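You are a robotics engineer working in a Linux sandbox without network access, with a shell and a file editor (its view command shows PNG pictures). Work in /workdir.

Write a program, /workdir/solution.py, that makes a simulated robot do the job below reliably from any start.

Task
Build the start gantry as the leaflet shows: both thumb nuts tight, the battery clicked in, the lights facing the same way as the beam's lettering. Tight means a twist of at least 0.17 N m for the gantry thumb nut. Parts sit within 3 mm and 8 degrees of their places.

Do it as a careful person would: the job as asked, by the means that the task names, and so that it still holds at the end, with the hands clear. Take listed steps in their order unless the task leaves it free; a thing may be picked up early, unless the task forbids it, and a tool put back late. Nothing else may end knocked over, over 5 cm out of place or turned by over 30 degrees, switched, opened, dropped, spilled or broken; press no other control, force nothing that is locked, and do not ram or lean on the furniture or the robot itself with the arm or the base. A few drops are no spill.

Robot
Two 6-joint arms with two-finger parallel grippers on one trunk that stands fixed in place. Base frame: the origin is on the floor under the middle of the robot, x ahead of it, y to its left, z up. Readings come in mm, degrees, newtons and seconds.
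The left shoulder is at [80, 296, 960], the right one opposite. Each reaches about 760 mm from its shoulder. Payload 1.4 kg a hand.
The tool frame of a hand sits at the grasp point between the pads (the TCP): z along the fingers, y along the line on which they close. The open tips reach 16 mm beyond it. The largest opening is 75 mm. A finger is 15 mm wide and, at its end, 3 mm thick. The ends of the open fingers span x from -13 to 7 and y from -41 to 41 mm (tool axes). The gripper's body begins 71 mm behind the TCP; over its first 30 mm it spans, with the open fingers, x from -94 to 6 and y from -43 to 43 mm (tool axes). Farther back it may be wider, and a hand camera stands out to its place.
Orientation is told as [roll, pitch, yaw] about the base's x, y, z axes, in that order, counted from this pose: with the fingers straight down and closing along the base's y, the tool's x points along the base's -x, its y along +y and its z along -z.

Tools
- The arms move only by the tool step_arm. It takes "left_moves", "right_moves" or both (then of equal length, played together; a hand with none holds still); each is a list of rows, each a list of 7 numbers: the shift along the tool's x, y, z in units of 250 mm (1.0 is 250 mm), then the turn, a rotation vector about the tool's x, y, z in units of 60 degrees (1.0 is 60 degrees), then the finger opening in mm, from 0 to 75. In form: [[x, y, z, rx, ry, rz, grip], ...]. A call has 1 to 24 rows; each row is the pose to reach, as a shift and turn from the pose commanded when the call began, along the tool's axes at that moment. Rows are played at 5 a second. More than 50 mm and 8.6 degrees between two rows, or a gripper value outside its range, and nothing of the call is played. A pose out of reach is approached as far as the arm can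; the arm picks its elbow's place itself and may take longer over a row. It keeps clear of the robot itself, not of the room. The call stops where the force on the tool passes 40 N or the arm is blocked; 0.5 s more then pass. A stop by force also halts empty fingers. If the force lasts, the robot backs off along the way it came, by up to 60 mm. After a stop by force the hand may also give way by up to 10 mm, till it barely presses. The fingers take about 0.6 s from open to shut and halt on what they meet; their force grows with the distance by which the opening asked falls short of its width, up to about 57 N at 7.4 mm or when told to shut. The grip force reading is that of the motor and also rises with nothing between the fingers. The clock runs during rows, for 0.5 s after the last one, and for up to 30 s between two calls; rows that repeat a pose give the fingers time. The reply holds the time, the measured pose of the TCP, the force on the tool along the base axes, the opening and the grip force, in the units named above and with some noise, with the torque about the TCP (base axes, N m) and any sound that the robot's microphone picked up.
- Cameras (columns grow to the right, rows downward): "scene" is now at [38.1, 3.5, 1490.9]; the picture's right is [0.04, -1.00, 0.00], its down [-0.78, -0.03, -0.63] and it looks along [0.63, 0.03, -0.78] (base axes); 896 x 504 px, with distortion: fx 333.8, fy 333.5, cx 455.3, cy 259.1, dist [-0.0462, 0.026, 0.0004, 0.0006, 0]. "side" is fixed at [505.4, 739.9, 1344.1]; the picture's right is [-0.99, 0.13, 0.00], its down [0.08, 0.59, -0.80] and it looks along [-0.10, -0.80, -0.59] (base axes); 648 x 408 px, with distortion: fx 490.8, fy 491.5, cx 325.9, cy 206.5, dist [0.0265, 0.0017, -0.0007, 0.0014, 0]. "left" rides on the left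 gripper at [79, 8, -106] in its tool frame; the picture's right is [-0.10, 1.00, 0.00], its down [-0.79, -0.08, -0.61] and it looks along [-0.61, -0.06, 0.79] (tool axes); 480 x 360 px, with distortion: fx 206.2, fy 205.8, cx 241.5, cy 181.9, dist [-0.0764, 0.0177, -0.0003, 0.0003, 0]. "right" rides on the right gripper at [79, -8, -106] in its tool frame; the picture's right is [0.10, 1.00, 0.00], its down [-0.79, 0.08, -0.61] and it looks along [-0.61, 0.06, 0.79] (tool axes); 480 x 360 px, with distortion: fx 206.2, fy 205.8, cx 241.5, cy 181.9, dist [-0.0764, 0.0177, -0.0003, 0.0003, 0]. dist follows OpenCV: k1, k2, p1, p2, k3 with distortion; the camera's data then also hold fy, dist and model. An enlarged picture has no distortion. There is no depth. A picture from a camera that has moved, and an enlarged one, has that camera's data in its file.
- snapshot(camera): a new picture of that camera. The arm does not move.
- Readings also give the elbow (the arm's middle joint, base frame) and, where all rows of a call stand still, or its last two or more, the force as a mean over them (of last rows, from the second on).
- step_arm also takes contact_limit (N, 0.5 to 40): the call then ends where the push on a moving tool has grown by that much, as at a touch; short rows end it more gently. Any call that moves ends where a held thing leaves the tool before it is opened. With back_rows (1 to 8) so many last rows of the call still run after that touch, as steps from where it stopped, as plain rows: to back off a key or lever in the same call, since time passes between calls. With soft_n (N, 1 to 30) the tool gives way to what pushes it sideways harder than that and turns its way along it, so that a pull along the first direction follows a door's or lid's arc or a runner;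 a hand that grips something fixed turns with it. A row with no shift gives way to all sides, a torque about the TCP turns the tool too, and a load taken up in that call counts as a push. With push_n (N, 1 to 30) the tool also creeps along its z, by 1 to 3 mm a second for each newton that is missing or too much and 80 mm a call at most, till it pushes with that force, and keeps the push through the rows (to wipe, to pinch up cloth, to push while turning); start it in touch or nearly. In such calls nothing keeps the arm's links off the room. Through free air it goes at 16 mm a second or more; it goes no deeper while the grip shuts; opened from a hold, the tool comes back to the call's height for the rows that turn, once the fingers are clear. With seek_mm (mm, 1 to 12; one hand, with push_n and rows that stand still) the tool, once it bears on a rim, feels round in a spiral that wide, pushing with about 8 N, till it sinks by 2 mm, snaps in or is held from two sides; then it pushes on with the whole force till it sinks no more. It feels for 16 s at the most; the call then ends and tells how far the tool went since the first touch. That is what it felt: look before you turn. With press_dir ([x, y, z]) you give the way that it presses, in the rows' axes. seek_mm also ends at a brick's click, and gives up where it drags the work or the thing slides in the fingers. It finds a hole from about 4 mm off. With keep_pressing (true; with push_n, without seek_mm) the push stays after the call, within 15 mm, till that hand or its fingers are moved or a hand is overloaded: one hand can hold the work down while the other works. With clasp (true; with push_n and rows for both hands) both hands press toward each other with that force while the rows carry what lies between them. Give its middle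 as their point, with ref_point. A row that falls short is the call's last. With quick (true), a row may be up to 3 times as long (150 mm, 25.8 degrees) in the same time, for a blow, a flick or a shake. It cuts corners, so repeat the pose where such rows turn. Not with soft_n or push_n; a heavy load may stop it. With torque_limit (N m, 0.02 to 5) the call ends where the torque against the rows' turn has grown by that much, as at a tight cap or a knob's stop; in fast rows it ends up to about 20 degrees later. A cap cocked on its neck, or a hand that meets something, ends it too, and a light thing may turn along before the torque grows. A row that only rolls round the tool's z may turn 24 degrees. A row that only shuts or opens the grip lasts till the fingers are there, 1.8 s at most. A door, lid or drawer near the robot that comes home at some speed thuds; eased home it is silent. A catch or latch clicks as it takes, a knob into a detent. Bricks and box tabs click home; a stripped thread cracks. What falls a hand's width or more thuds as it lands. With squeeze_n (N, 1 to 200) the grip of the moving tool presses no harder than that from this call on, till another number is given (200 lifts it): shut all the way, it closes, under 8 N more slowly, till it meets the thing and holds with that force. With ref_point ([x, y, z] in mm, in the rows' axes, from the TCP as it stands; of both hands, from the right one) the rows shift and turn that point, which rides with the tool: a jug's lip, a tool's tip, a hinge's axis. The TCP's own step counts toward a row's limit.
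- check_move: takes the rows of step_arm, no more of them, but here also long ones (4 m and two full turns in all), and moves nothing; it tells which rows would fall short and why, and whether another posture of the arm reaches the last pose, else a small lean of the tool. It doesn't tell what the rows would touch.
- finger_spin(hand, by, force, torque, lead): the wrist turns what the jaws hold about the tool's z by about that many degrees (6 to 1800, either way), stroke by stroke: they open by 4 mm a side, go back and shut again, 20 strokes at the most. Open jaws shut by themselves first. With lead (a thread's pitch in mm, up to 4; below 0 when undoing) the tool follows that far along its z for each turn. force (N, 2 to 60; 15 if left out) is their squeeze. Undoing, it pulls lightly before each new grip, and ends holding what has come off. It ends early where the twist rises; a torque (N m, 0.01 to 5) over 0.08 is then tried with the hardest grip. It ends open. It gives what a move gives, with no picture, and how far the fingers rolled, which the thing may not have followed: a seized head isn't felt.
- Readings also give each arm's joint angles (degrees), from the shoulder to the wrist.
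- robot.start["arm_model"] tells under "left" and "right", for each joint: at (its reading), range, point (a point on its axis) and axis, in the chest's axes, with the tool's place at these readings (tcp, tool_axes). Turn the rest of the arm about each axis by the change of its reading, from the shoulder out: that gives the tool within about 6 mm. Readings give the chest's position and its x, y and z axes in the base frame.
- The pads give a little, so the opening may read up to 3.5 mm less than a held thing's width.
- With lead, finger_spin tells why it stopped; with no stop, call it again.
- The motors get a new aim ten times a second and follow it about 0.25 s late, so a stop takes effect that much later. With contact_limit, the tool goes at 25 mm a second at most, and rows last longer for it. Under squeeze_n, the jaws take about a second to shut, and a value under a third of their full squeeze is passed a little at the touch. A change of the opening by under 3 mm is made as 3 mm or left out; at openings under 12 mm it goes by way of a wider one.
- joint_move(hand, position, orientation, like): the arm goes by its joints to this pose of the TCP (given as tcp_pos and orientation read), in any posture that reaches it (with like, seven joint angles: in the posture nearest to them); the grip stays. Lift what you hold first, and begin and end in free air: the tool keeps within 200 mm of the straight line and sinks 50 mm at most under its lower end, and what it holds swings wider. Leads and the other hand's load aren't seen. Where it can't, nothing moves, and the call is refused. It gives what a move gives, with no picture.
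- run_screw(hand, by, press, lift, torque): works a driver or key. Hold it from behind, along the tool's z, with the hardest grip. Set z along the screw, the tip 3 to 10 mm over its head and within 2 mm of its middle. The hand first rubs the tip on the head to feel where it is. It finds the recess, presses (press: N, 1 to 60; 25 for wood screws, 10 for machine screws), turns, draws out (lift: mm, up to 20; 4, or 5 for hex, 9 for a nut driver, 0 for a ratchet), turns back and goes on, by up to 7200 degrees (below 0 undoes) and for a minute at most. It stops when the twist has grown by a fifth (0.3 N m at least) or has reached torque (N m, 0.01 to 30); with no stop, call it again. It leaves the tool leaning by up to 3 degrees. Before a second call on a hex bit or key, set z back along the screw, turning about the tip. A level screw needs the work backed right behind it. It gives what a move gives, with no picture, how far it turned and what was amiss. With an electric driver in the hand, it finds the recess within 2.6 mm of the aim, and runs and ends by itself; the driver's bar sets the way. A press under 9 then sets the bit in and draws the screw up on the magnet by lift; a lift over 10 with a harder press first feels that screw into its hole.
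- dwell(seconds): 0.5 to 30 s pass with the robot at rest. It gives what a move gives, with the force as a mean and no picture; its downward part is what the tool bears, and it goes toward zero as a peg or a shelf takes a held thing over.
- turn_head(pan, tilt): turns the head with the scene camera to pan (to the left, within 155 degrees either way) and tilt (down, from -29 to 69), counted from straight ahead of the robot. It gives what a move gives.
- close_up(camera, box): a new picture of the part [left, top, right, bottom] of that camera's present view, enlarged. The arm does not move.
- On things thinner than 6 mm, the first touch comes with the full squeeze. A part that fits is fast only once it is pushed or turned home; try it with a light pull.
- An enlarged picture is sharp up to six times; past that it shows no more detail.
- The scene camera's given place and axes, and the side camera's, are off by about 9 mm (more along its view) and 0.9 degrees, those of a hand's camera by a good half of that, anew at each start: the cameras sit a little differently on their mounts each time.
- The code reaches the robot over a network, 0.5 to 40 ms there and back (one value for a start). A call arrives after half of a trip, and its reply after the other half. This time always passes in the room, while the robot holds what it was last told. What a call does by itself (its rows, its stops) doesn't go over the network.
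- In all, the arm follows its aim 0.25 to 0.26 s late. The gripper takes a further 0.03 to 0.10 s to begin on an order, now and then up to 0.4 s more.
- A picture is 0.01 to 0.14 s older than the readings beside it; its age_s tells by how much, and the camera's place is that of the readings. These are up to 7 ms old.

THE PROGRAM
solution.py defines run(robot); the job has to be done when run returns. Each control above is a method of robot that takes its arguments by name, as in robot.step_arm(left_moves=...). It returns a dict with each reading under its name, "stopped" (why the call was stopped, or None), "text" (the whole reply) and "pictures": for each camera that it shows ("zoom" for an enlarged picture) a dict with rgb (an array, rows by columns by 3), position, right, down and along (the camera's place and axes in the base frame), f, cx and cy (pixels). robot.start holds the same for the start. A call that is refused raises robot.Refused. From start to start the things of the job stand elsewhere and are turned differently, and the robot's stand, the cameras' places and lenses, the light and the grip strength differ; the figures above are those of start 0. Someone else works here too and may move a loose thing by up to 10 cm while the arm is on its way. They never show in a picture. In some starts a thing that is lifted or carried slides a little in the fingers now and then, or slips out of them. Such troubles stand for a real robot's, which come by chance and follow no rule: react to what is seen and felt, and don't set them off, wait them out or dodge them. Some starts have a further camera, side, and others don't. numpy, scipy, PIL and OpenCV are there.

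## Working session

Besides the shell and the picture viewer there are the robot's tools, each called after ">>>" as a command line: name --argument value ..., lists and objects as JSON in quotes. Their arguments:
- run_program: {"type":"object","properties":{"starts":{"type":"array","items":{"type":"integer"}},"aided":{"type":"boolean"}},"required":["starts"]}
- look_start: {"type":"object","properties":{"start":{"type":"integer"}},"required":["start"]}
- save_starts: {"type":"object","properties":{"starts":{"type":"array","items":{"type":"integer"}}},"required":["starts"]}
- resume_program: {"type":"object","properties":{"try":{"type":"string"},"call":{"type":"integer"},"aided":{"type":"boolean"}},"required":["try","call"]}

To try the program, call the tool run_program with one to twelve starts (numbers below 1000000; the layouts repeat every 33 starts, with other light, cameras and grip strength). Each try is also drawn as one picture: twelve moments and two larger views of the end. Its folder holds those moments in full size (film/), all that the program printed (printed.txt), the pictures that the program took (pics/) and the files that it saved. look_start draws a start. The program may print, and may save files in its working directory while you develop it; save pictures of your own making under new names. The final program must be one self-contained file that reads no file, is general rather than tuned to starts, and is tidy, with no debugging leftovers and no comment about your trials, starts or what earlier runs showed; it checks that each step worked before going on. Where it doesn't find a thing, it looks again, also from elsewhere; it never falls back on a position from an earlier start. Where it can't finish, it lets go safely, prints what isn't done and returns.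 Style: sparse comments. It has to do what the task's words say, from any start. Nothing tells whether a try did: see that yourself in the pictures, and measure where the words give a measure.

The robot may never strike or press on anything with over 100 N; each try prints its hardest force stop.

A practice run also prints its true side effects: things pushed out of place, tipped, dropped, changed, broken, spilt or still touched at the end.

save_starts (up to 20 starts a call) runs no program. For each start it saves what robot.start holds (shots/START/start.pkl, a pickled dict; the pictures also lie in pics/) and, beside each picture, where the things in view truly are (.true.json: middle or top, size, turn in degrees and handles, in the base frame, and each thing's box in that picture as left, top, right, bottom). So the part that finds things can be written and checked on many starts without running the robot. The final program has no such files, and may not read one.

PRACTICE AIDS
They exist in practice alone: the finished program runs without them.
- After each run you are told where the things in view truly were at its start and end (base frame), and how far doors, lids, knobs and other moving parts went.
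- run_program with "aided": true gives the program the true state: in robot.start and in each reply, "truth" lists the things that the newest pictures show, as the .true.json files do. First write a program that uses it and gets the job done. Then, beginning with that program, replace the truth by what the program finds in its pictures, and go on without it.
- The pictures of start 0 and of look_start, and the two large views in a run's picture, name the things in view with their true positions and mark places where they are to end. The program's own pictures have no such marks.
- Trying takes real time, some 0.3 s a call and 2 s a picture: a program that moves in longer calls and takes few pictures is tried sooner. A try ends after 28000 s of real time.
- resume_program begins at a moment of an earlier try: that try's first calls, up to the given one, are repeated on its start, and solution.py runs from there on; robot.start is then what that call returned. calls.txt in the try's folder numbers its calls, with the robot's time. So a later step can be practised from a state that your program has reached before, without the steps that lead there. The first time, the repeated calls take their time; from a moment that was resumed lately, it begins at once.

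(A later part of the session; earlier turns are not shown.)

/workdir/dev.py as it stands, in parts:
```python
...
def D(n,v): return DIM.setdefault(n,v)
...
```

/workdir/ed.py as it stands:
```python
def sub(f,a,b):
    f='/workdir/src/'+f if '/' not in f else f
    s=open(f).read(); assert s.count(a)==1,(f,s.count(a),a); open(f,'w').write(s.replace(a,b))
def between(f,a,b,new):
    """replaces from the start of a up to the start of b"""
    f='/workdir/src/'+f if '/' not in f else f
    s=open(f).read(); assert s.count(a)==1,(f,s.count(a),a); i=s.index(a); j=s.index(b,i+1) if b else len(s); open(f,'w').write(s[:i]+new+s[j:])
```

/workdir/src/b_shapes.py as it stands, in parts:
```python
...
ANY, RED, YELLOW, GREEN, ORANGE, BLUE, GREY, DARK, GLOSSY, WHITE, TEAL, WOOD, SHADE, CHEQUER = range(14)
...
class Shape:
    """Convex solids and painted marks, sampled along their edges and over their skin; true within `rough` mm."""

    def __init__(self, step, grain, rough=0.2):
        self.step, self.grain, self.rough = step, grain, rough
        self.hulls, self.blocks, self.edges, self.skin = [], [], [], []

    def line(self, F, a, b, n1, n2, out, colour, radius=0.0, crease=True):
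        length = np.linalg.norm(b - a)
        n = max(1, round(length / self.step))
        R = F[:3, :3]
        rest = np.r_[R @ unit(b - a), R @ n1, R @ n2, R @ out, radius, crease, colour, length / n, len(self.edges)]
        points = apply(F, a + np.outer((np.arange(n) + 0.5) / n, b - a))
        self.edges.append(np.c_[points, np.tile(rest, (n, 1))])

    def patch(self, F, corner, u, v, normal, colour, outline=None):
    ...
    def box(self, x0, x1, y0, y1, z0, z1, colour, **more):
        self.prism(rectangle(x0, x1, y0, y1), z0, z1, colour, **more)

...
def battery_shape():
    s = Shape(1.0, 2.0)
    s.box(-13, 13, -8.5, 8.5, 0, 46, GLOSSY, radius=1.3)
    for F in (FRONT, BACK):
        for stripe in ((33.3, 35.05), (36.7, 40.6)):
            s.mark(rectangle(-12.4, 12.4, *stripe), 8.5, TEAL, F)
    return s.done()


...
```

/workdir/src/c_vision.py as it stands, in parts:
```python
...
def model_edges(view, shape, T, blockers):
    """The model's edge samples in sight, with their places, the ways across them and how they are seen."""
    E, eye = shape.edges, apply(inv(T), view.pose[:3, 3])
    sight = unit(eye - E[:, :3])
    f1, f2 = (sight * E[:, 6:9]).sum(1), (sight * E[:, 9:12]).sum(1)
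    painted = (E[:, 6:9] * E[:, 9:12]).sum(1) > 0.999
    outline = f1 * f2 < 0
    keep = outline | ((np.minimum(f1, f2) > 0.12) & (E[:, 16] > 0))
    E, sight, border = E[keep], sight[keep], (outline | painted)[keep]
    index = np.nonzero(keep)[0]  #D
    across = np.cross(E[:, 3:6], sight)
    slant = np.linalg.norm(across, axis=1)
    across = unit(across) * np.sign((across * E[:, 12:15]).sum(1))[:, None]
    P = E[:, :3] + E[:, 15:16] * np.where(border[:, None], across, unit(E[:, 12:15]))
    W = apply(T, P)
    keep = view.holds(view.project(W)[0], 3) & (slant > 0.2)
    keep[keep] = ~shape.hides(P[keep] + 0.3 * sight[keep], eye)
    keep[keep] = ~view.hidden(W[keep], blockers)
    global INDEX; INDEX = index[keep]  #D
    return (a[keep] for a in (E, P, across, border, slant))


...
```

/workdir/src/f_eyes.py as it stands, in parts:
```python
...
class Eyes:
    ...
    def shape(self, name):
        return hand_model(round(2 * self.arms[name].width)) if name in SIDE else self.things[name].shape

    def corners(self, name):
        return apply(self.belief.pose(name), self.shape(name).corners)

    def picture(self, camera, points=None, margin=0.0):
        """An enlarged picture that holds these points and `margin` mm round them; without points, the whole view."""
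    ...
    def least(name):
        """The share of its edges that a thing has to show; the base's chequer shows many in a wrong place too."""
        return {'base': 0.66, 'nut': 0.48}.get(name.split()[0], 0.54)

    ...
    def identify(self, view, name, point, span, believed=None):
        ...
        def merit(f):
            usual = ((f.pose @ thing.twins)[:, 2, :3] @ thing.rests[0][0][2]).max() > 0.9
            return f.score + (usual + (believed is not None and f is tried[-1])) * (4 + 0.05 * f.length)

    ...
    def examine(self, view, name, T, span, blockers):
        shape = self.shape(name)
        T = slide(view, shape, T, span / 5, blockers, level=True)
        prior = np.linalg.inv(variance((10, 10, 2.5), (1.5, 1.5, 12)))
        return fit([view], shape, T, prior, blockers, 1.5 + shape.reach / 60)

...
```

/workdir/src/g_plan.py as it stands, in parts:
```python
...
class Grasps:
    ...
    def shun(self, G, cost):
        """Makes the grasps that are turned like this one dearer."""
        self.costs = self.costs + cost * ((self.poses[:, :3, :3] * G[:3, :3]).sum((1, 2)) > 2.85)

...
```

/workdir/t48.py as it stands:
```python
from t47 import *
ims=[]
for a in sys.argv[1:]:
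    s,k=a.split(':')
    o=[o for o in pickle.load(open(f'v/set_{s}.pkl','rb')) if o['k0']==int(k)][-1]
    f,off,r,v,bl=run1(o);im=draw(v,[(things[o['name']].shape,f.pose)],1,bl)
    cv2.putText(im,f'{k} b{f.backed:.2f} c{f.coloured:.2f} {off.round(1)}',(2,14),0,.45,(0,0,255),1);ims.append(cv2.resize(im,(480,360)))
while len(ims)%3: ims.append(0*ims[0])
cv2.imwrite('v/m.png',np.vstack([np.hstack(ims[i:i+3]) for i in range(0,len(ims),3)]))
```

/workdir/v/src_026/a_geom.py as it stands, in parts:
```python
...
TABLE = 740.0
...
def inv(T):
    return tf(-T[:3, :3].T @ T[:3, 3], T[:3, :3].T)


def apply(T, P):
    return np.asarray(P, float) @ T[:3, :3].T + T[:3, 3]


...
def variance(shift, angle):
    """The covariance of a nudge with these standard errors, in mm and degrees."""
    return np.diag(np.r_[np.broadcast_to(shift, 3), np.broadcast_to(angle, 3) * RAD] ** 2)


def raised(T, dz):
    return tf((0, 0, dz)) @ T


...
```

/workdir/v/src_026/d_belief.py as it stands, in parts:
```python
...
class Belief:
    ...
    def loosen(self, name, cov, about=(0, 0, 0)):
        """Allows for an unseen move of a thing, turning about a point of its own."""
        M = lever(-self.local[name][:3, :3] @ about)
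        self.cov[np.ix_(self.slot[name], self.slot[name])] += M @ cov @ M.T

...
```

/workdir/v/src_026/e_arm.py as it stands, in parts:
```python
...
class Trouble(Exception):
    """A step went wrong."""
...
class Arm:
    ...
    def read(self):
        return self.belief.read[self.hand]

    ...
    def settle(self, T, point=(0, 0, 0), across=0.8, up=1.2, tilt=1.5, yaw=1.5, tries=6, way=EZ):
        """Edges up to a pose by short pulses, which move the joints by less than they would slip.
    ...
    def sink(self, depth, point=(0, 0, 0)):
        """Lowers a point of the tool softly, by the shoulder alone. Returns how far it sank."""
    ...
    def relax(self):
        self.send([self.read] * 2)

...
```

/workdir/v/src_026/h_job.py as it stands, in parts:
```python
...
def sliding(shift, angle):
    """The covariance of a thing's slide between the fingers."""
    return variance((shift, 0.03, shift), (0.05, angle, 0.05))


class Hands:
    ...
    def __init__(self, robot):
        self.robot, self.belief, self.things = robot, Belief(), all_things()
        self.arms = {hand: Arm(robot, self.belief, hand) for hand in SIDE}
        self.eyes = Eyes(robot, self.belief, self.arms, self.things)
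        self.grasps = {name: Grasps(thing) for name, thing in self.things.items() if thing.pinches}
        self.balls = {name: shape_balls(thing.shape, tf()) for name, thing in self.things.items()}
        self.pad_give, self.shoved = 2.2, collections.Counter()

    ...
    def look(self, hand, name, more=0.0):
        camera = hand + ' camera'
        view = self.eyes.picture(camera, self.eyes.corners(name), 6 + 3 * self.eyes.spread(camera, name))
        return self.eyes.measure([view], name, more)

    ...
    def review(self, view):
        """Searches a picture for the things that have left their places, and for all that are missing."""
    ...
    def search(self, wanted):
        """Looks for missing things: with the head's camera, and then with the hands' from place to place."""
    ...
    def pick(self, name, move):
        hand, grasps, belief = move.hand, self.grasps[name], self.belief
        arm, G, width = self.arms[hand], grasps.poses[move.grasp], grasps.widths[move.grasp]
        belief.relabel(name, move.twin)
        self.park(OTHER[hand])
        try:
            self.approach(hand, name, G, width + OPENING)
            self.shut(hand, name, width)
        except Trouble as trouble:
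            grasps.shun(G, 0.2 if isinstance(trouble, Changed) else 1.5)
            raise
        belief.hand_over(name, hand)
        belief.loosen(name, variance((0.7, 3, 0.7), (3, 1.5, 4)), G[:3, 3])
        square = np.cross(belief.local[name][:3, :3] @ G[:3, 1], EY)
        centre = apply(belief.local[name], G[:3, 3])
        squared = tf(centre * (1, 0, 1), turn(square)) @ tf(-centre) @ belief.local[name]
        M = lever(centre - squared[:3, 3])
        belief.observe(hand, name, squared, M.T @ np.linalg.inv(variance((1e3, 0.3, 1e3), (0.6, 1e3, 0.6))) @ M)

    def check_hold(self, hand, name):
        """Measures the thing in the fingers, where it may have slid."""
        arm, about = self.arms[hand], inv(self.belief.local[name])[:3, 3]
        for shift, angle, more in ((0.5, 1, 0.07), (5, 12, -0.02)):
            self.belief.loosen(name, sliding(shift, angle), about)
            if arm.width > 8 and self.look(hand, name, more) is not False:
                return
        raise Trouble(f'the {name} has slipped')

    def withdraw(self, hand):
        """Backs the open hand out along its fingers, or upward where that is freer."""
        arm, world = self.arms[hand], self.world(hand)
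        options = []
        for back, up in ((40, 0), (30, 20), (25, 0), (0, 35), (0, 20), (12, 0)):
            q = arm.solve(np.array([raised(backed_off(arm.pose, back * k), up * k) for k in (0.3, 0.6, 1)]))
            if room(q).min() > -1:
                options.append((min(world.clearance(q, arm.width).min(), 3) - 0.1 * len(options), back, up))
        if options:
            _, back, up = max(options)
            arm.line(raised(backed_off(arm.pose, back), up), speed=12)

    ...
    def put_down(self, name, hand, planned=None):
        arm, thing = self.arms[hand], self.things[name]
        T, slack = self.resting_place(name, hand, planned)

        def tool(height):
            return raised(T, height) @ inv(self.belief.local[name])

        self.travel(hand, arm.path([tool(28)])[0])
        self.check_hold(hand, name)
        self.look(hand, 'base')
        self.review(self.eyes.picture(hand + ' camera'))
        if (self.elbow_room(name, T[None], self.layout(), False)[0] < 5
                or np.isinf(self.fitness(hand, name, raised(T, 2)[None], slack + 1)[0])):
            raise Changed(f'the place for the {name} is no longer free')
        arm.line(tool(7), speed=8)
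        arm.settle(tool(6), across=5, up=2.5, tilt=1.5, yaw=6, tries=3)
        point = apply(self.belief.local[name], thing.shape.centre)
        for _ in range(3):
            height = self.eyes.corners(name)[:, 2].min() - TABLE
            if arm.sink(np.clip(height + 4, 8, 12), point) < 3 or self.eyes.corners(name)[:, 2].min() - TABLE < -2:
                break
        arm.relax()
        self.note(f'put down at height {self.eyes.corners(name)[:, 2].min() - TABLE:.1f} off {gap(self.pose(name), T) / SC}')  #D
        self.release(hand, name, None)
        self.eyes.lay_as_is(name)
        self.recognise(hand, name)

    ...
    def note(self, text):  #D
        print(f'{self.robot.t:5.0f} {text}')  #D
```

View /workdir/v/m.png

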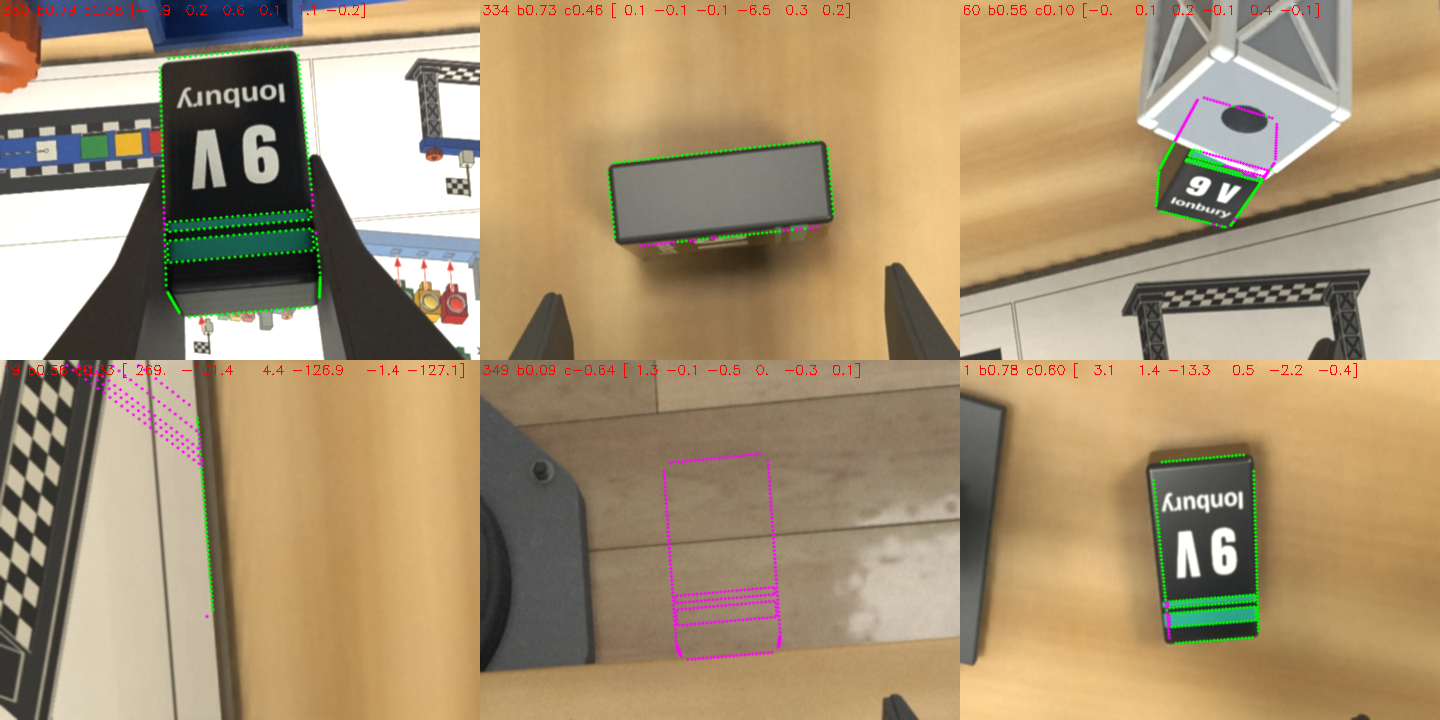

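```bash
cd /workdir && python3 - <<'EOF'
from ed import *
sub('b_shapes.py','''    s = Shape(1.0, 2.0)
    s.box(-13, 13, -8.5, 8.5, 0, 46, GLOSSY, radius=1.3)
''','''    """Its faces mirror their surroundings, the more the flatter they are seen; then its rounded edges show too."""
    s = Shape(1.0, 2.0)
    s.box(-13, 13, -8.5, 8.5, 0, 46, DARK, radius=1.3)
    for edge in s.edges:
        edge[:, 16] = D('gloss', 0.45)
    for face in s.skin:
        face[:, 7] = GLOSSY
''')
sub('c_vision.py',"    keep = outline | ((np.minimum(f1, f2) > 0.12) & (E[:, 16] > 0))","    keep = outline | ((np.minimum(f1, f2) > 0.12) & (np.minimum(f1, f2) <= E[:, 16]))")
sub('f_eyes.py',"variance((10, 10, 2.5), (1.5, 1.5, 12))","variance((10, 10, 1.2), (1, 1, 12))")
EOF
cat > cmp.py <<'EOF'
import re,sys
a=open(sys.argv[1]).read().splitlines();b=open(sys.argv[2]).read().splitlines()
f=lambda s:(float(re.search(r' b([\d.]+)',s)[1]),float(re.search(r' c([-\d.]+)',s)[1]),[float(v) for v in s[s.index('[')+1:s.index(']')].split()],s.split()[-1])
for x,y in zip(a,b):
    if x.startswith('0'): print(x);continue
    p,q=f(x),f(y)
    far=max(map(abs,q[2][:2]))>20
    if (far and q[0]>.55 and q[1]>0) or (not far and (q[0]<.66 or q[3]=='False' or max(map(abs,q[2][2:5]))>2.2 or q[1]<.15)): print(' '.join(x.split()),'->',' '.join(y.split()[2:]))
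EOF
python3 t47.py 026_start33_battery 026_start36_battery 026_start45_battery 026_start39_battery:30 > v/after.txt; python3 cmp.py v/before.txt v/after.txt; grep -h "f001\|f002\|f003\|f004\|f350" v/after.txt
```

```text
026_start33_battery
f006 scene b0.59 c-0.00 L119 [0. 0. 0. 0. 0. 0.] id -> b0.58 c0.40 L119 [0. 0. 0. 0. 0. 0.] id
f049 scene b0.70 c0.39 L207 [-14.1 12.4 3.8 -61.3 -65.3 4.8] id -> b0.64 c0.36 L236 [-15.2 12. 5. -61.5 -65.4 4.8] id
f054 scene b0.70 c0.38 L207 [ 0.4 -0. -0.6 -0.4 0.3 -0.2] id -> b0.64 c0.36 L236 [-0.4 -0.3 0.4 -0.6 0. -0.3] id
f059 scene b0.70 c0.39 L207 [ 0.6 0. -0.8 -0.4 0.3 -0.2] id -> b0.64 c0.36 L236 [-0.2 -0.3 0.2 -0.6 0. -0.3] id
f307 left b0.77 c0.33 L241 [ 0.7 3.1 -2.4 -0.2 -0.3 0.4] True -> b0.78 c0.44 L282 [ 0.6 3.2 -2.3 1.1 1. 0.6] True
f311 left b0.62 c0.18 L205 [ 0.2 -0.4 0. -0.6 -0.3 0. ] True -> b0.62 c0.35 L205 [ 0.2 -0.4 0. -0.6 -0.3 0. ] True
f313 left b0.55 c-0.20 L247 [-1. 0.3 -2.2 2.8 1.5 2.9] id -> b0.62 c0.22 L283 [-0.6 -0.8 -0.9 -0.3 0.1 0.3] id
f314 left b0.62 c-0.16 L244 [-0.6 -0.8 -0.9 -0.2 0.1 0.3] True -> b0.63 c0.22 L283 [-0.6 -0.7 -0.9 -0.1 0.3 0.6] True
f320 right b0.85 c-0.23 L52 [ 0.1 3.6 0. 4. -0. 0.3] True -> b0.85 c0.52 L52 [ 0.1 3.6 0. 4. -0. 0.3] True
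f344 left b0.65 c0.65 L96 [ 0.1 0.1 -0.1 0. 0.2 -0. ] True -> b0.60 c0.73 L128 [0.1 0.1 0.6 0.1 0.4 0.3] True
f348 left b0.65 c0.65 L95 [-0.1 -0. 0.6 0. 0.1 -0. ] True -> b0.65 c0.70 L128 [-0.2 0.1 0.7 0.1 0.2 0.4] True
026_start36_battery
f002 left b0.76 c0.70 L242 [ 3.2 1.3 -13.8 0.3 -3.6 -0.5] True -> b0.76 c0.63 L242 [ 3.2 1.3 -13.8 0.3 -3.5 -0.5] True
f003 left b0.69 c0.40 L244 [ 0.8 0.6 -12.5 0.4 -3.9 -0.1] True -> b0.66 c0.56 L262 [-2.7 -0.8 -4.8 -0.1 -0.7 -0. ] False
026_start45_battery
f006 scene b0.63 c0.22 L116 [0. 0. 0. 0. 0. 0.] id -> b0.60 c0.21 L116 [0. 0. 0. 0. 0. 0.] id
f060 left b0.28 c-0.19 L201 [ 29.1 -28.9 -2.7 -0.6 -0.1 -0.3] id -> b0.50 c0.32 L226 [ 0.5 -0.2 -0.1 -0.6 0.7 -0.3] id
f316 left b0.86 c0.67 L210 [ 1.6 1.9 -2.3 -0.1 0.4 0.2] True -> b0.85 c0.60 L230 [ 1.7 1.8 -2.4 -0.1 0.5 0.2] True
f329 left b0.60 c0.52 L159 [ 0.5 -1.4 0.3 -0.1 -0.3 -0.1] True -> b0.62 c0.70 L174 [ 1.2 -0.9 0.4 -0.5 0.4 -0.1] True
f330 left b0.74 c0.82 L117 [-0.1 -3.4 -1.8 -4. 4.8 -1. ] True -> b0.74 c0.91 L117 [-0. -3.4 -1.8 -4. 4.8 -1. ] True
f331 left b0.85 c0.94 L109 [ 1.9 1.4 -1.3 -4.7 5.4 0.4] True -> b0.85 c0.96 L109 [ 1.8 1.4 -1.3 -4.7 5.4 0.4] True
f334 left b0.82 c-0.15 L115 [ 0.2 -0.1 0.2 -7.5 -0.3 0.6] id -> b0.56 c0.27 L115 [ 0.1 1.3 -0.4 0. -0.1 0.5] id
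f335 left b0.87 c-0.16 L115 [ 0.2 -0.2 0.1 -8. -0.5 0.6] True -> b0.87 c0.51 L115 [ 0.2 -0.2 0.1 -8. -0.5 0.6] True
026_start39_battery
f349 left b0.07 c-0.99 L136 [ 1.3 -0.1 -0.4 0.1 -0.2 0. ] False -> b0.05 c-0.47 L175 [ 1.5 2.6 0.4 -0.1 -0.2 -0. ] False
f350 left b0.80 c0.58 L195 [143.3 -11.5 -3.1 88.5 154.1 4.8] id -> b0.79 c0.67 L194 [143.1 -11.6 -0.6 -2.4 -3. 120.4] id
f351 left b0.55 c-0.36 L243 [-1.4 -2.2 -0. -0.6 1.3 0.1] id -> b0.76 c0.34 L201 [-1.8 -2. 0.4 -0.5 3.3 -0.2] id
f353 left b0.34 c-0.70 L84 [-16.9 27.9 35.7 -94.3 26.5 -72.8] id -> b0.73 c0.31 L203 [-1.7 -2.1 0.6 -0.5 2.9 -0.2] id
f001 left  b0.81 c0.54 L268 [-1.2 -0.5 -0.1 -0.6  2.  -0.3] id
f002 left  b0.76 c0.63 L242 [  3.2   1.3 -13.8   0.3  -3.5  -0.5] True
f003 left  b0.66 c0.56 L262 [-2.7 -0.8 -4.8 -0.1 -0.7 -0. ] False
f004 left  b0.79 c0.47 L263 [-6.4 -2.8  1.   0.2  0.4  0.3] True
f350 left  b0.84 c0.81 L257 [ 0.1  0.   0.1  0.   0.1 -0.1] True
f350 left  b0.79 c0.67 L194 [143.1 -11.6  -0.6  -2.4  -3.  120.4] id
```

```bash
cd /workdir && python3 - <<'EOF'
from ed import *
sub('b_shapes.py','''    """Its faces mirror their surroundings, the more the flatter they are seen; then its rounded edges show too."""
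    s = Shape(1.0, 2.0)
''','''    s = Shape(1.0, 2.0, gloss=D('gloss', 0.14))
''')
sub('b_shapes.py','''    for edge in s.edges:
        edge[:, 16] = D('gloss', 0.45)
''','')
sub('b_shapes.py','''    """Convex solids and painted marks, sampled along their edges and over their skin; true within `rough` mm."""

    def __init__(self, step, grain, rough=0.2):
        self.step, self.grain, self.rough = step, grain, rough
''','''    """Convex solids and painted marks, sampled along their edges and over their skin; true within `rough` mm.

    A face that is seen flatter than `gloss` (a sine) mirrors the background and vanishes in it."""

    def __init__(self, step, grain, rough=0.2, gloss=0.0):
        self.step, self.grain, self.rough, self.gloss = step, grain, rough, gloss
''')
sub('c_vision.py',"""    outline = f1 * f2 < 0
    keep = outline | ((np.minimum(f1, f2) > 0.12) & (np.minimum(f1, f2) <= E[:, 16]))""","""    outline, flatter = (f1 - shape.gloss) * (f2 - shape.gloss) < 0, np.minimum(f1, f2)
    keep = outline | ((flatter > 0.12) & ((E[:, 16] > 0) | (flatter < 3.2 * shape.gloss)))""")
EOF
python3 t47.py 026_start33_battery 026_start36_battery 026_start45_battery 026_start39_battery:30 > v/after.txt; python3 cmp.py v/before.txt v/after.txt; grep -h "f001\|f320\|f33[0-5]" v/after.txt;python3 t48.py 026_start45_battery:330 026_start45_battery:331 026_start45_battery:329 026_start33_battery:311 026_start33_battery:344 026_start33_battery:54
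```

```text
026_start33_battery
f006 scene b0.59 c-0.00 L119 [0. 0. 0. 0. 0. 0.] id -> b0.57 c0.40 L118 [0. 0. 0. 0. 0. 0.] id
f049 scene b0.70 c0.39 L207 [-14.1 12.4 3.8 -61.3 -65.3 4.8] id -> b0.64 c0.36 L236 [-15.2 12. 5. -61.5 -65.4 4.8] id
f054 scene b0.70 c0.38 L207 [ 0.4 -0. -0.6 -0.4 0.3 -0.2] id -> b0.64 c0.36 L236 [-0.4 -0.3 0.4 -0.6 0. -0.3] id
f059 scene b0.70 c0.39 L207 [ 0.6 0. -0.8 -0.4 0.3 -0.2] id -> b0.64 c0.36 L236 [-0.2 -0.3 0.2 -0.6 0. -0.3] id
f307 left b0.77 c0.33 L241 [ 0.7 3.1 -2.4 -0.2 -0.3 0.4] True -> b0.78 c0.44 L282 [ 0.6 3.2 -2.3 1.1 1. 0.6] True
f311 left b0.62 c0.18 L205 [ 0.2 -0.4 0. -0.6 -0.3 0. ] True -> b0.62 c0.35 L201 [-0. 0.2 0.2 -0.1 -0.1 0.2] True
f313 left b0.55 c-0.20 L247 [-1. 0.3 -2.2 2.8 1.5 2.9] id -> b0.62 c0.22 L283 [-0.6 -0.9 -1. -0.5 -0.1 0.1] id
f314 left b0.62 c-0.16 L244 [-0.6 -0.8 -0.9 -0.2 0.1 0.3] True -> b0.63 c0.22 L283 [-0.6 -0.7 -0.9 -0.1 0.3 0.6] True
026_start36_battery
f002 left b0.76 c0.70 L242 [ 3.2 1.3 -13.8 0.3 -3.6 -0.5] True -> b0.82 c0.53 L268 [-1.3 -0.6 0.2 -0.7 2.4 -0.3] True
f003 left b0.69 c0.40 L244 [ 0.8 0.6 -12.5 0.4 -3.9 -0.1] True -> b0.80 c0.51 L265 [-5.1 -1.8 1.1 -0.5 2.5 0.2] True
026_start45_battery
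f006 scene b0.63 c0.22 L116 [0. 0. 0. 0. 0. 0.] id -> b0.48 c0.21 L115 [0. 0. 0. 0. 0. 0.] id
f060 left b0.28 c-0.19 L201 [ 29.1 -28.9 -2.7 -0.6 -0.1 -0.3] id -> b0.50 c0.32 L226 [ 0.5 -0.2 -0.1 -0.5 0.7 -0.3] id
f316 left b0.86 c0.67 L210 [ 1.6 1.9 -2.3 -0.1 0.4 0.2] True -> b0.85 c0.60 L230 [ 1.7 1.8 -2.4 -0.1 0.5 0.2] True
f329 left b0.60 c0.52 L159 [ 0.5 -1.4 0.3 -0.1 -0.3 -0.1] True -> b0.62 c0.70 L174 [ 1.2 -0.9 0.4 -0.5 0.4 -0.1] True
f334 left b0.82 c-0.15 L115 [ 0.2 -0.1 0.2 -7.5 -0.3 0.6] id -> b0.68 c0.31 L130 [ -45.9 0.5 -0. 0. 0.4 -179.4] id
f335 left b0.87 c-0.16 L115 [ 0.2 -0.2 0.1 -8. -0.5 0.6] True -> b0.57 c0.26 L174 [ 0. 1.4 -0.3 0.8 0.5 0.4] True
026_start39_battery
f349 left b0.07 c-0.99 L136 [ 1.3 -0.1 -0.4 0.1 -0.2 0. ] False -> b0.05 c-0.47 L175 [ 1.5 2.6 0.4 -0.1 -0.2 -0. ] False
f350 left b0.80 c0.58 L195 [143.3 -11.5 -3.1 88.5 154.1 4.8] id -> b0.82 c0.58 L195 [142.2 -12.1 0.3 -0.3 -0.1 120. ] id
f351 left b0.55 c-0.36 L243 [-1.4 -2.2 -0. -0.6 1.3 0.1] id -> b0.76 c0.34 L202 [-1.8 -2. 0.4 -0.5 3.3 -0.2] id
f353 left b0.34 c-0.70 L84 [-16.9 27.9 35.7 -94.3 26.5 -72.8] id -> b0.73 c0.31 L203 [-1.7 -2.1 0.6 -0.5 2.8 -0.2] id
f320 right b0.83 c0.37 L75 [ 0.   0.1  0.1 -0.6  0.  -0. ] True
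f330 right b0.82 c0.87 L231 [ 0.1  0.1 -0.   0.1 -0.1  0.1] True
f334 right b0.81 c0.87 L232 [-0.1  0.   0.1  0.   0.1  0. ] True
f001 left  b0.81 c0.54 L268 [-1.2 -0.5 -0.1 -0.6  2.  -0.3] id
f320 left  b0.78 c0.59 L233 [-0.8 -1.2 -0.4  0.  -0.1 -0.1] True
f330 left  b0.69 c0.80 L116 [ 0.8 -2.3 -0.3  0.   0.7  1.6] True
f331 left  b0.85 c0.86 L110 [ 2.1  1.6  0.1 -0.1 -0.8  0.2] True
f332 left  b0.86 c0.50 L110 [-0.   0.2 -1.7  1.  -0.2  0.1] True
f334 left  b0.68 c0.31 L130 [ -45.9    0.5   -0.     0.     0.4 -179.4] id
f335 left  b0.57 c0.26 L174 [ 0.   1.4 -0.3  0.8  0.5  0.4] True
f330 left  b0.80 c0.76 L215 [ 0.4 -0.6 -0.4 -0.   0.2  0.1] True
f331 left  b0.81 c0.76 L215 [ 0.1  0.1 -0.2 -0.  -0.1 -0. ] True
f333 left  b0.78 c0.63 L283 [-0.2  0.5  0.5 -0.3  1.2  0.2] id
f334 left  b0.78 c0.63 L283 [-0.2  0.5  0.5 -0.4  1.4  0.2] True
f335 left  b0.74 c0.31 L187 [-0.7 -1.7  0.1  0.6  0.6 -0. ] id
```

View /workdir/v/m.png

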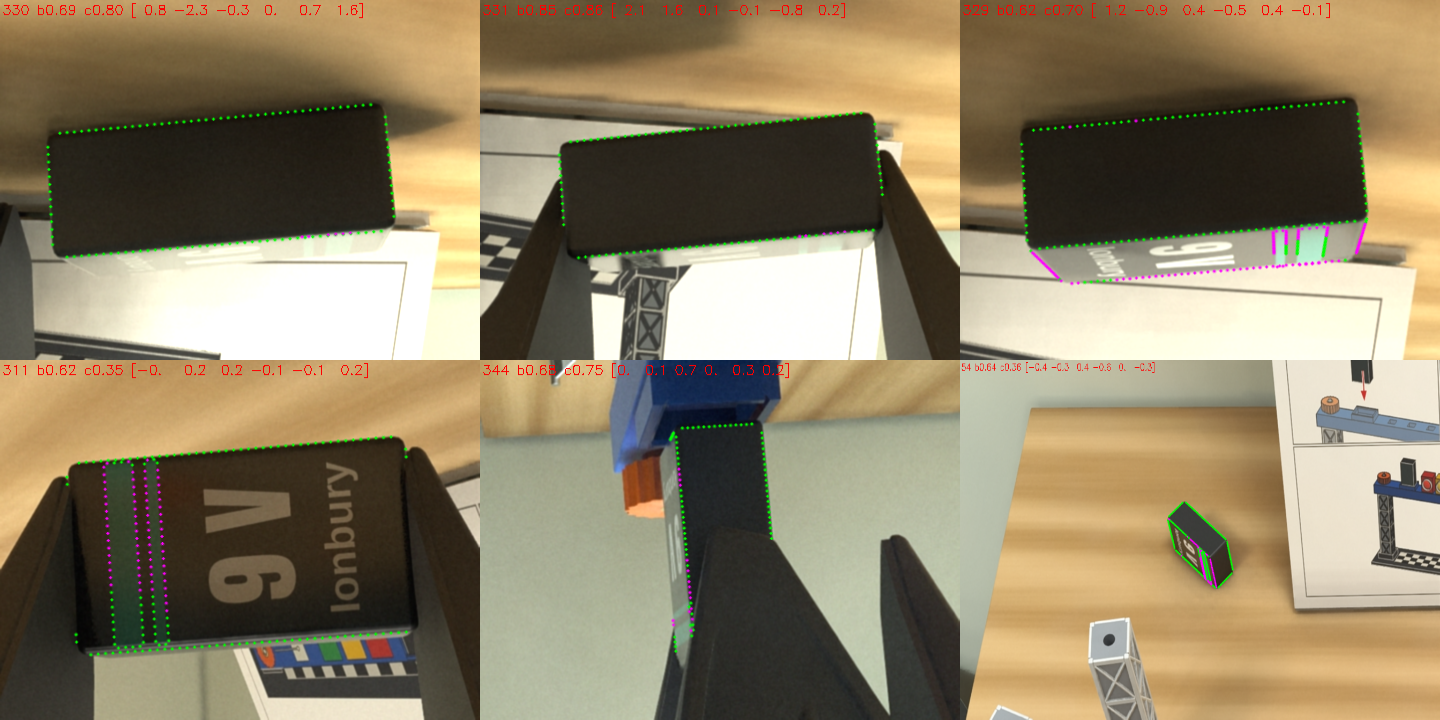

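```bash
cd /workdir && python3 - <<'EOF'
from ed import *
sub('c_vision.py',"""    keep = outline | ((flatter > 0.12) & ((E[:, 16] > 0) | (flatter < 3.2 * shape.gloss)))""","""    mirrored = ~painted & (flatter > shape.gloss) & (flatter < 3.2 * shape.gloss)
    keep = outline | mirrored | ((E[:, 16] > 0) & (flatter > 0.12 + 1.3 * shape.gloss))""")
sub('f_eyes.py',"            return f.score + (usual + (believed is not None and f is tried[-1])) * (4 + 0.05 * f.length)","            return f.score + (usual + 1.6 * (believed is not None and f is tried[-1])) * (4 + 0.05 * f.length)")
between('h_job.py',"    def check_hold","    def withdraw",'''    def sees_held(self, hand, name):
        """Measures the thing in the fingers, where it may have slid. Returns whether it was made out."""
        about = inv(self.belief.local[name])[:3, 3]
        if self.arms[hand].width < 8:
            raise Trouble(f'the {name} has slipped out')
        for shift, angle, more in ((0.5, 1, 0.07), (5, 12, -0.02)):
            self.belief.loosen(name, sliding(shift, angle), about)
            if self.look(hand, name, more) is not False:
                return True
        return False

    def check_hold(self, hand, name):
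        if not self.sees_held(hand, name):
            raise Trouble(f'the {name} has slipped in the fingers')

''')
sub('h_job.py',"""        self.check_hold(hand, name)
        self.look(hand, 'base')
        self.review(self.eyes.picture(hand + ' camera'))
        if (self""","""        sure = self.sees_held(hand, name)
        self.look(hand, 'base')
        self.review(self.eyes.picture(hand + ' camera'))
        if (self""")
sub('h_job.py',"""        arm.line(tool(7), speed=8)
        arm.settle(tool(6), across=5, up=2.5, tilt=1.5, yaw=6, tries=3)
        point = apply(self.belief.local[name], thing.shape.centre)
        for _ in range(3):
            height = self.eyes.corners(name)[:, 2].min() - TABLE
            if arm.sink(np.clip(height + 4, 8, 12), point) < 3 or self.eyes.corners(name)[:, 2].min() - TABLE < -2:
                break
        arm.relax()
        self.note(f'put down at height {self.eyes.corners(name)[:, 2].min() - TABLE:.1f} off""","""        if sure:
            arm.line(tool(7), speed=8)
            arm.settle(tool(6), across=5, up=2.5, tilt=1.5, yaw=6, tries=3)
        point = apply(self.belief.local[name], thing.shape.centre)
        for _ in range(3 if sure else 6):
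            if arm.sink(np.clip(height() + 4, 8, 12), point) < 3 or height() < -2:
                break
        arm.relax()
        self.note(f'put down at height {height():.1f} off""")
sub('h_job.py',"""        def tool(height):
            return raised(T, height) @ inv(self.belief.local[name])
""","""        def tool(over):
            return raised(T, over) @ inv(self.belief.local[name])

        def height():
            return self.eyes.corners(name)[:, 2].min() - TABLE
""")
sub('h_job.py',"""            grasps.shun(G, 0.2 if isinstance(trouble, Changed) else 1.5)
            raise
""","""            self.misses[name] += 1
            grasps.shun(G, (0.2 if isinstance(trouble, Changed) else 1.5) * self.misses[name] ** 2)
            raise
        self.misses[name] = 0
""")
sub('h_job.py',"self.pad_give, self.shoved = 2.2, collections.Counter()","self.pad_give, self.shoved, self.misses = 2.2, collections.Counter(), collections.Counter()")
EOF
python3 t47.py 026_start33_battery 026_start36_battery 026_start45_battery 026_start39_battery:30 > v/after.txt; python3 cmp.py v/before.txt v/after.txt | cut -c1-150; cat t14.py | head -40; cat all25.sh; ls runs | grep "^01[12]" | tr '\n' ' '
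```

```text
026_start33_battery
f006 scene b0.59 c-0.00 L119 [0. 0. 0. 0. 0. 0.] id -> b0.57 c0.40 L118 [0. 0. 0. 0. 0. 0.] id
f049 scene b0.70 c0.39 L207 [-14.1 12.4 3.8 -61.3 -65.3 4.8] id -> b0.64 c0.36 L236 [-15.2 12. 5. -61.5 -65.4 4.7] id
f054 scene b0.70 c0.38 L207 [ 0.4 -0. -0.6 -0.4 0.3 -0.2] id -> b0.64 c0.36 L236 [-0.4 -0.3 0.4 -0.6 0. -0.3] id
f059 scene b0.70 c0.39 L207 [ 0.6 0. -0.8 -0.4 0.3 -0.2] id -> b0.63 c0.36 L236 [-0.2 -0.3 0.2 -0.6 0. -0.3] id
f307 left b0.77 c0.33 L241 [ 0.7 3.1 -2.4 -0.2 -0.3 0.4] True -> b0.78 c0.44 L282 [ 0.6 3.2 -2.3 1.1 1. 0.6] True
f311 left b0.62 c0.18 L205 [ 0.2 -0.4 0. -0.6 -0.3 0. ] True -> b0.62 c0.35 L201 [-0. 0.2 0.2 -0.1 -0.1 0.2] True
f313 left b0.55 c-0.20 L247 [-1. 0.3 -2.2 2.8 1.5 2.9] id -> b0.62 c0.22 L283 [-0.6 -0.9 -1. -0.5 -0.1 0.1] id
f314 left b0.62 c-0.16 L244 [-0.6 -0.8 -0.9 -0.2 0.1 0.3] True -> b0.63 c0.22 L283 [-0.6 -0.7 -0.9 -0.1 0.3 0.6] True
026_start36_battery
f002 left b0.76 c0.70 L242 [ 3.2 1.3 -13.8 0.3 -3.6 -0.5] True -> b0.82 c0.53 L268 [-1.3 -0.6 0.2 -0.7 2.4 -0.3] True
f003 left b0.69 c0.40 L244 [ 0.8 0.6 -12.5 0.4 -3.9 -0.1] True -> b0.80 c0.51 L265 [-5.1 -1.8 1.1 -0.5 2.5 0.2] True
026_start45_battery
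f006 scene b0.63 c0.22 L116 [0. 0. 0. 0. 0. 0.] id -> b0.48 c0.21 L115 [0. 0. 0. 0. 0. 0.] id
f060 left b0.28 c-0.19 L201 [ 29.1 -28.9 -2.7 -0.6 -0.1 -0.3] id -> b0.50 c0.32 L226 [ 0.5 -0.2 -0.1 -0.5 0.7 -0.3] id
f316 left b0.86 c0.67 L210 [ 1.6 1.9 -2.3 -0.1 0.4 0.2] True -> b0.85 c0.60 L230 [ 1.7 1.8 -2.4 -0.1 0.5 0.2] True
f329 left b0.60 c0.52 L159 [ 0.5 -1.4 0.3 -0.1 -0.3 -0.1] True -> b0.62 c0.70 L169 [ 1.1 -1. 0.4 -0.5 0.4 -0.1] True
f330 left b0.74 c0.82 L117 [-0.1 -3.4 -1.8 -4. 4.8 -1. ] True -> b0.63 c0.77 L115 [ 0.7 -2.7 0.3 -0.2 -0.1 0.2] True
f335 left b0.87 c-0.16 L115 [ 0.2 -0.2 0.1 -8. -0.5 0.6] True -> b0.58 c0.26 L163 [ 0. 1.4 -0.3 0.9 0.4 0.4] True
026_start39_battery
f349 left b0.07 c-0.99 L136 [ 1.3 -0.1 -0.4 0.1 -0.2 0. ] False -> b0.05 c-0.47 L175 [ 1.5 2.6 0.4 -0.1 -0.2 -0. ] False
f350 left b0.80 c0.58 L195 [143.3 -11.5 -3.1 88.5 154.1 4.8] id -> b0.82 c0.58 L195 [142.2 -12.1 0.3 -0.3 -0.1 120. ] id
f353 left b0.34 c-0.70 L84 [-16.9 27.9 35.7 -94.3 26.5 -72.8] id -> b0.73 c0.31 L203 [-1.7 -2.1 0.6 -0.5 2.8 -0.2] id
from mock import *
things=all_things();ims=[];ALL=[];shown=[]
for d in sorted(glob.glob('runs/01[12]_*')):
    if sys.argv[1:] and d.split('start')[1] not in sys.argv[1:]: continue
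    t0=time.time();r=Mock(d);b=Belief();A={h:Arm(r,b,h) for h in SIDE};e=Eyes(r,b,A,things);e.face_table();v=e.overview();tr={}
    e.trace=lambda views,name,best,bl,tried=():tr.setdefault(name,[]).append((views[0],best,tried,bl))
    line=[];e.find_table(v);ALL.append((d,'table',tr['table'][0][1],None,v))
    for name in things:
        ok=name in e.known or e.find(v,name)
        if not ok: line.append(f'{name}:NONE'+str([(round(x[1].backed,2),round(x[1].coloured,2)) for x in tr.get(name,[])]).replace('np.float64',''));continue
        T=b.pose(name);c=apply(T,things[name].shape.centre);t=truth_of(r.truth,name,c);vw,f,tried,bl=max(tr[name],key=lambda x:x[1].score)
        ALL.append((d,name,f,t,vw))
        s=f'{name[:3]} {f.backed:.2f}/{f.coloured:.2f}'+(f'#{len(tr[name])}' if len(tr[name])>1 else '')
        if t:
            err=np.linalg.norm(c-t['centre']);tilt=math.degrees(math.acos(np.clip(T[2,2],-1,1)));dy=(heading(T)/RAD-t['yaw']+180)%360-180
            if err>28 or ('bat' not in name and abs(tilt-(t['tilt'] or 0))>15) or (not t['tilt'] and name.split()[0] in('red','yellow','green','flag','beam') and abs(dy)>8): s+=f' BAD(e{err:.0f} t{tilt:.0f}/{t["tilt"]} y{dy:.0f})'
        if len(tr[name])>1 or 'BAD' in s or f.backed<.68 or name=='leaflet': line.append(s)
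    print(d[-7:],f'{time.time()-t0:.0f}s n{r.n}',' | '.join(line),flush=True)
    for n in os.environ.get('SHOW','').split(','):
        for vw,f,tried,bl in tr.get(n,[])[:3]:
            im=draw(vw,[(things[n].shape,f.pose)],1,bl);cm=cv2.cvtColor((vw.colour(things[n].colour)*255).clip(0,255).astype(np.uint8),8)
            im=np.vstack([im,cm]);sc=.45 if n in('leaflet','base','beam') else .8;im=cv2.resize(im,None,fx=sc,fy=sc,interpolation=cv2.INTER_AREA);w=im.shape[1];h=im.shape[0]//2
            if sc>.5: im=np.vstack([im[h//2-110:h//2+110,w//2-150:w//2+150],im[h+h//2-110:h+h//2+110,w//2-150:w//2+150]])
            im=im.copy();cv2.putText(im,f'{d[-2:]} b{f.backed:.2f} c{f.coloured:.2f} s{f.score:.0f}',(2,14),0,.5,(0,0,255),1);shown.append(im)
    v.pose=b.pose(SCENE);im=draw(v,[(things[n].shape,b.pose(n)) for n in e.known])
    cv2.polylines(im,[v.project(apply(b.pose('table'),[(-TABLE_DEPTH,TABLE_WIDTH,0),(0,TABLE_WIDTH,0),(0,0,0),(-TABLE_DEPTH,0,0)]))[0].astype(np.int32)],True,(0,0,255));ims.append(im)

if os.environ.get('DIMS'):
    for name,mk,keys in (('leaflet',leaflet_shape,'lean leafw'),('rack',rack_shape,'rackl rackw rackh rackq rackp')):
        dimfit([dict(views=[(a[4],mk)],T=a[2].pose,expected=a[2].pose,belief=spread((10,10,8),(.5,.5,3))) for a in ALL if a[1]==name],keys.split(),widths=(8,4,2,1,.5) if name!='rack' else (2,1,.5,.3),prior=10)
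mont(shown[:18],'v/m.png',6) if shown else mont(ims[:6],'v/m.png',2)
#!/bin/bash
# all25.sh [suffix]: offline run of all layouts
export OMP_NUM_THREADS=1 OPENBLAS_NUM_THREADS=1
timeout 570 python3 t25.py $(for s in $(seq 0 2 32); do echo $s$1; done) > v/a.txt 2>&1 &
timeout 570 python3 t25.py $(for s in $(seq 1 2 32); do echo $s$1; done) > v/b.txt 2>&1; wait
cat v/a.txt v/b.txt | sort -n | sed -E 's/no way was found to bring the/noway/g; s/ to its place//g; s/TROUBLE/T/g' > v/c.txt
grep ' ok .*\[\]' v/c.txt | awk '{printf "%s(%s,%ss) ",$1,$4,$6}'; echo; grep -v ' ok .*\[\]' v/c.txt | cut -c1-260
011_start1 011_start2 012_start10 012_start11 012_start12 012_start13 012_start14 012_start18 012_start20 012_start24 012_start27 012_start3 012_start31 012_start6 
```

```bash
cd /workdir && python3 - <<'EOF'
from ed import *
sub('f_eyes.py',"{'base': 0.66, 'nut': 0.48}","{'base': 0.66, 'nut': 0.48, 'battery': 0.48}")
EOF
export OMP_NUM_THREADS=1 OPENBLAS_NUM_THREADS=1; (python3 t14.py 1 2 10 11 12 13 14 > v/x1.txt &  python3 t14.py 18 20 24 27 3 31 6 > v/x2.txt; wait); cat v/x1.txt v/x2.txt | cut -c1-200; python3 t48.py 026_start33_battery:6 026_start45_battery:6 026_start45_battery:335
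```

```text
_start1 12s n21 lea 0.84/0.63 | bas 0.85/0.83#2 | red 0.60/0.42 | yel 0.65/0.72#2 | tow 0.74/0.98#3 | tow 0.69/0.94#4
_start2 11s n19 lea 0.86/0.89 | tow 0.73/0.74#3 | tow 0.69/0.77#4
start10 10s n17 lea 0.84/0.53 | bas 0.85/0.80#2 | tow 0.74/0.80#3
start11 10s n15 lea 0.85/0.43 | tow 0.75/0.94#2
start12 13s n20 lea 0.83/0.85 | bat 0.79/0.54#2 | yel 0.66/0.76#3 | tow 0.76/0.81#3 | tow 0.76/0.79#2
start13 11s n15 lea 0.88/0.93 | bas 0.85/0.82#2
start14 13s n18 lea 0.85/0.90 | bas 0.85/0.82#2 | fla 0.68/0.73#4 | yel 0.68/0.74
start18 17s n21 lea 0.84/0.64 | bea 0.62/0.75#4 | bat 0.81/0.47#3 | tow 0.69/0.89#3 | nut 0.79/0.96 BAD(e29 t0/0 y48)
start20 9s n15 lea 0.90/0.92 | bat 0.84/0.62#2
start24 11s n16 lea 0.81/0.94 | bas 0.85/0.82#2 | red 0.63/0.63 | yel 0.65/0.78#2
start27 12s n16 lea 0.78/0.91 | bas 0.86/0.83#2 | bat 0.85/0.57#2
_start3 10s n15 lea 0.83/0.86 | bas 0.86/0.83#2
start31 15s n18 lea 0.62/0.04 | bea 0.68/0.80#4 | tow 0.84/0.98#2
_start6 10s n14 lea 0.88/0.92
```

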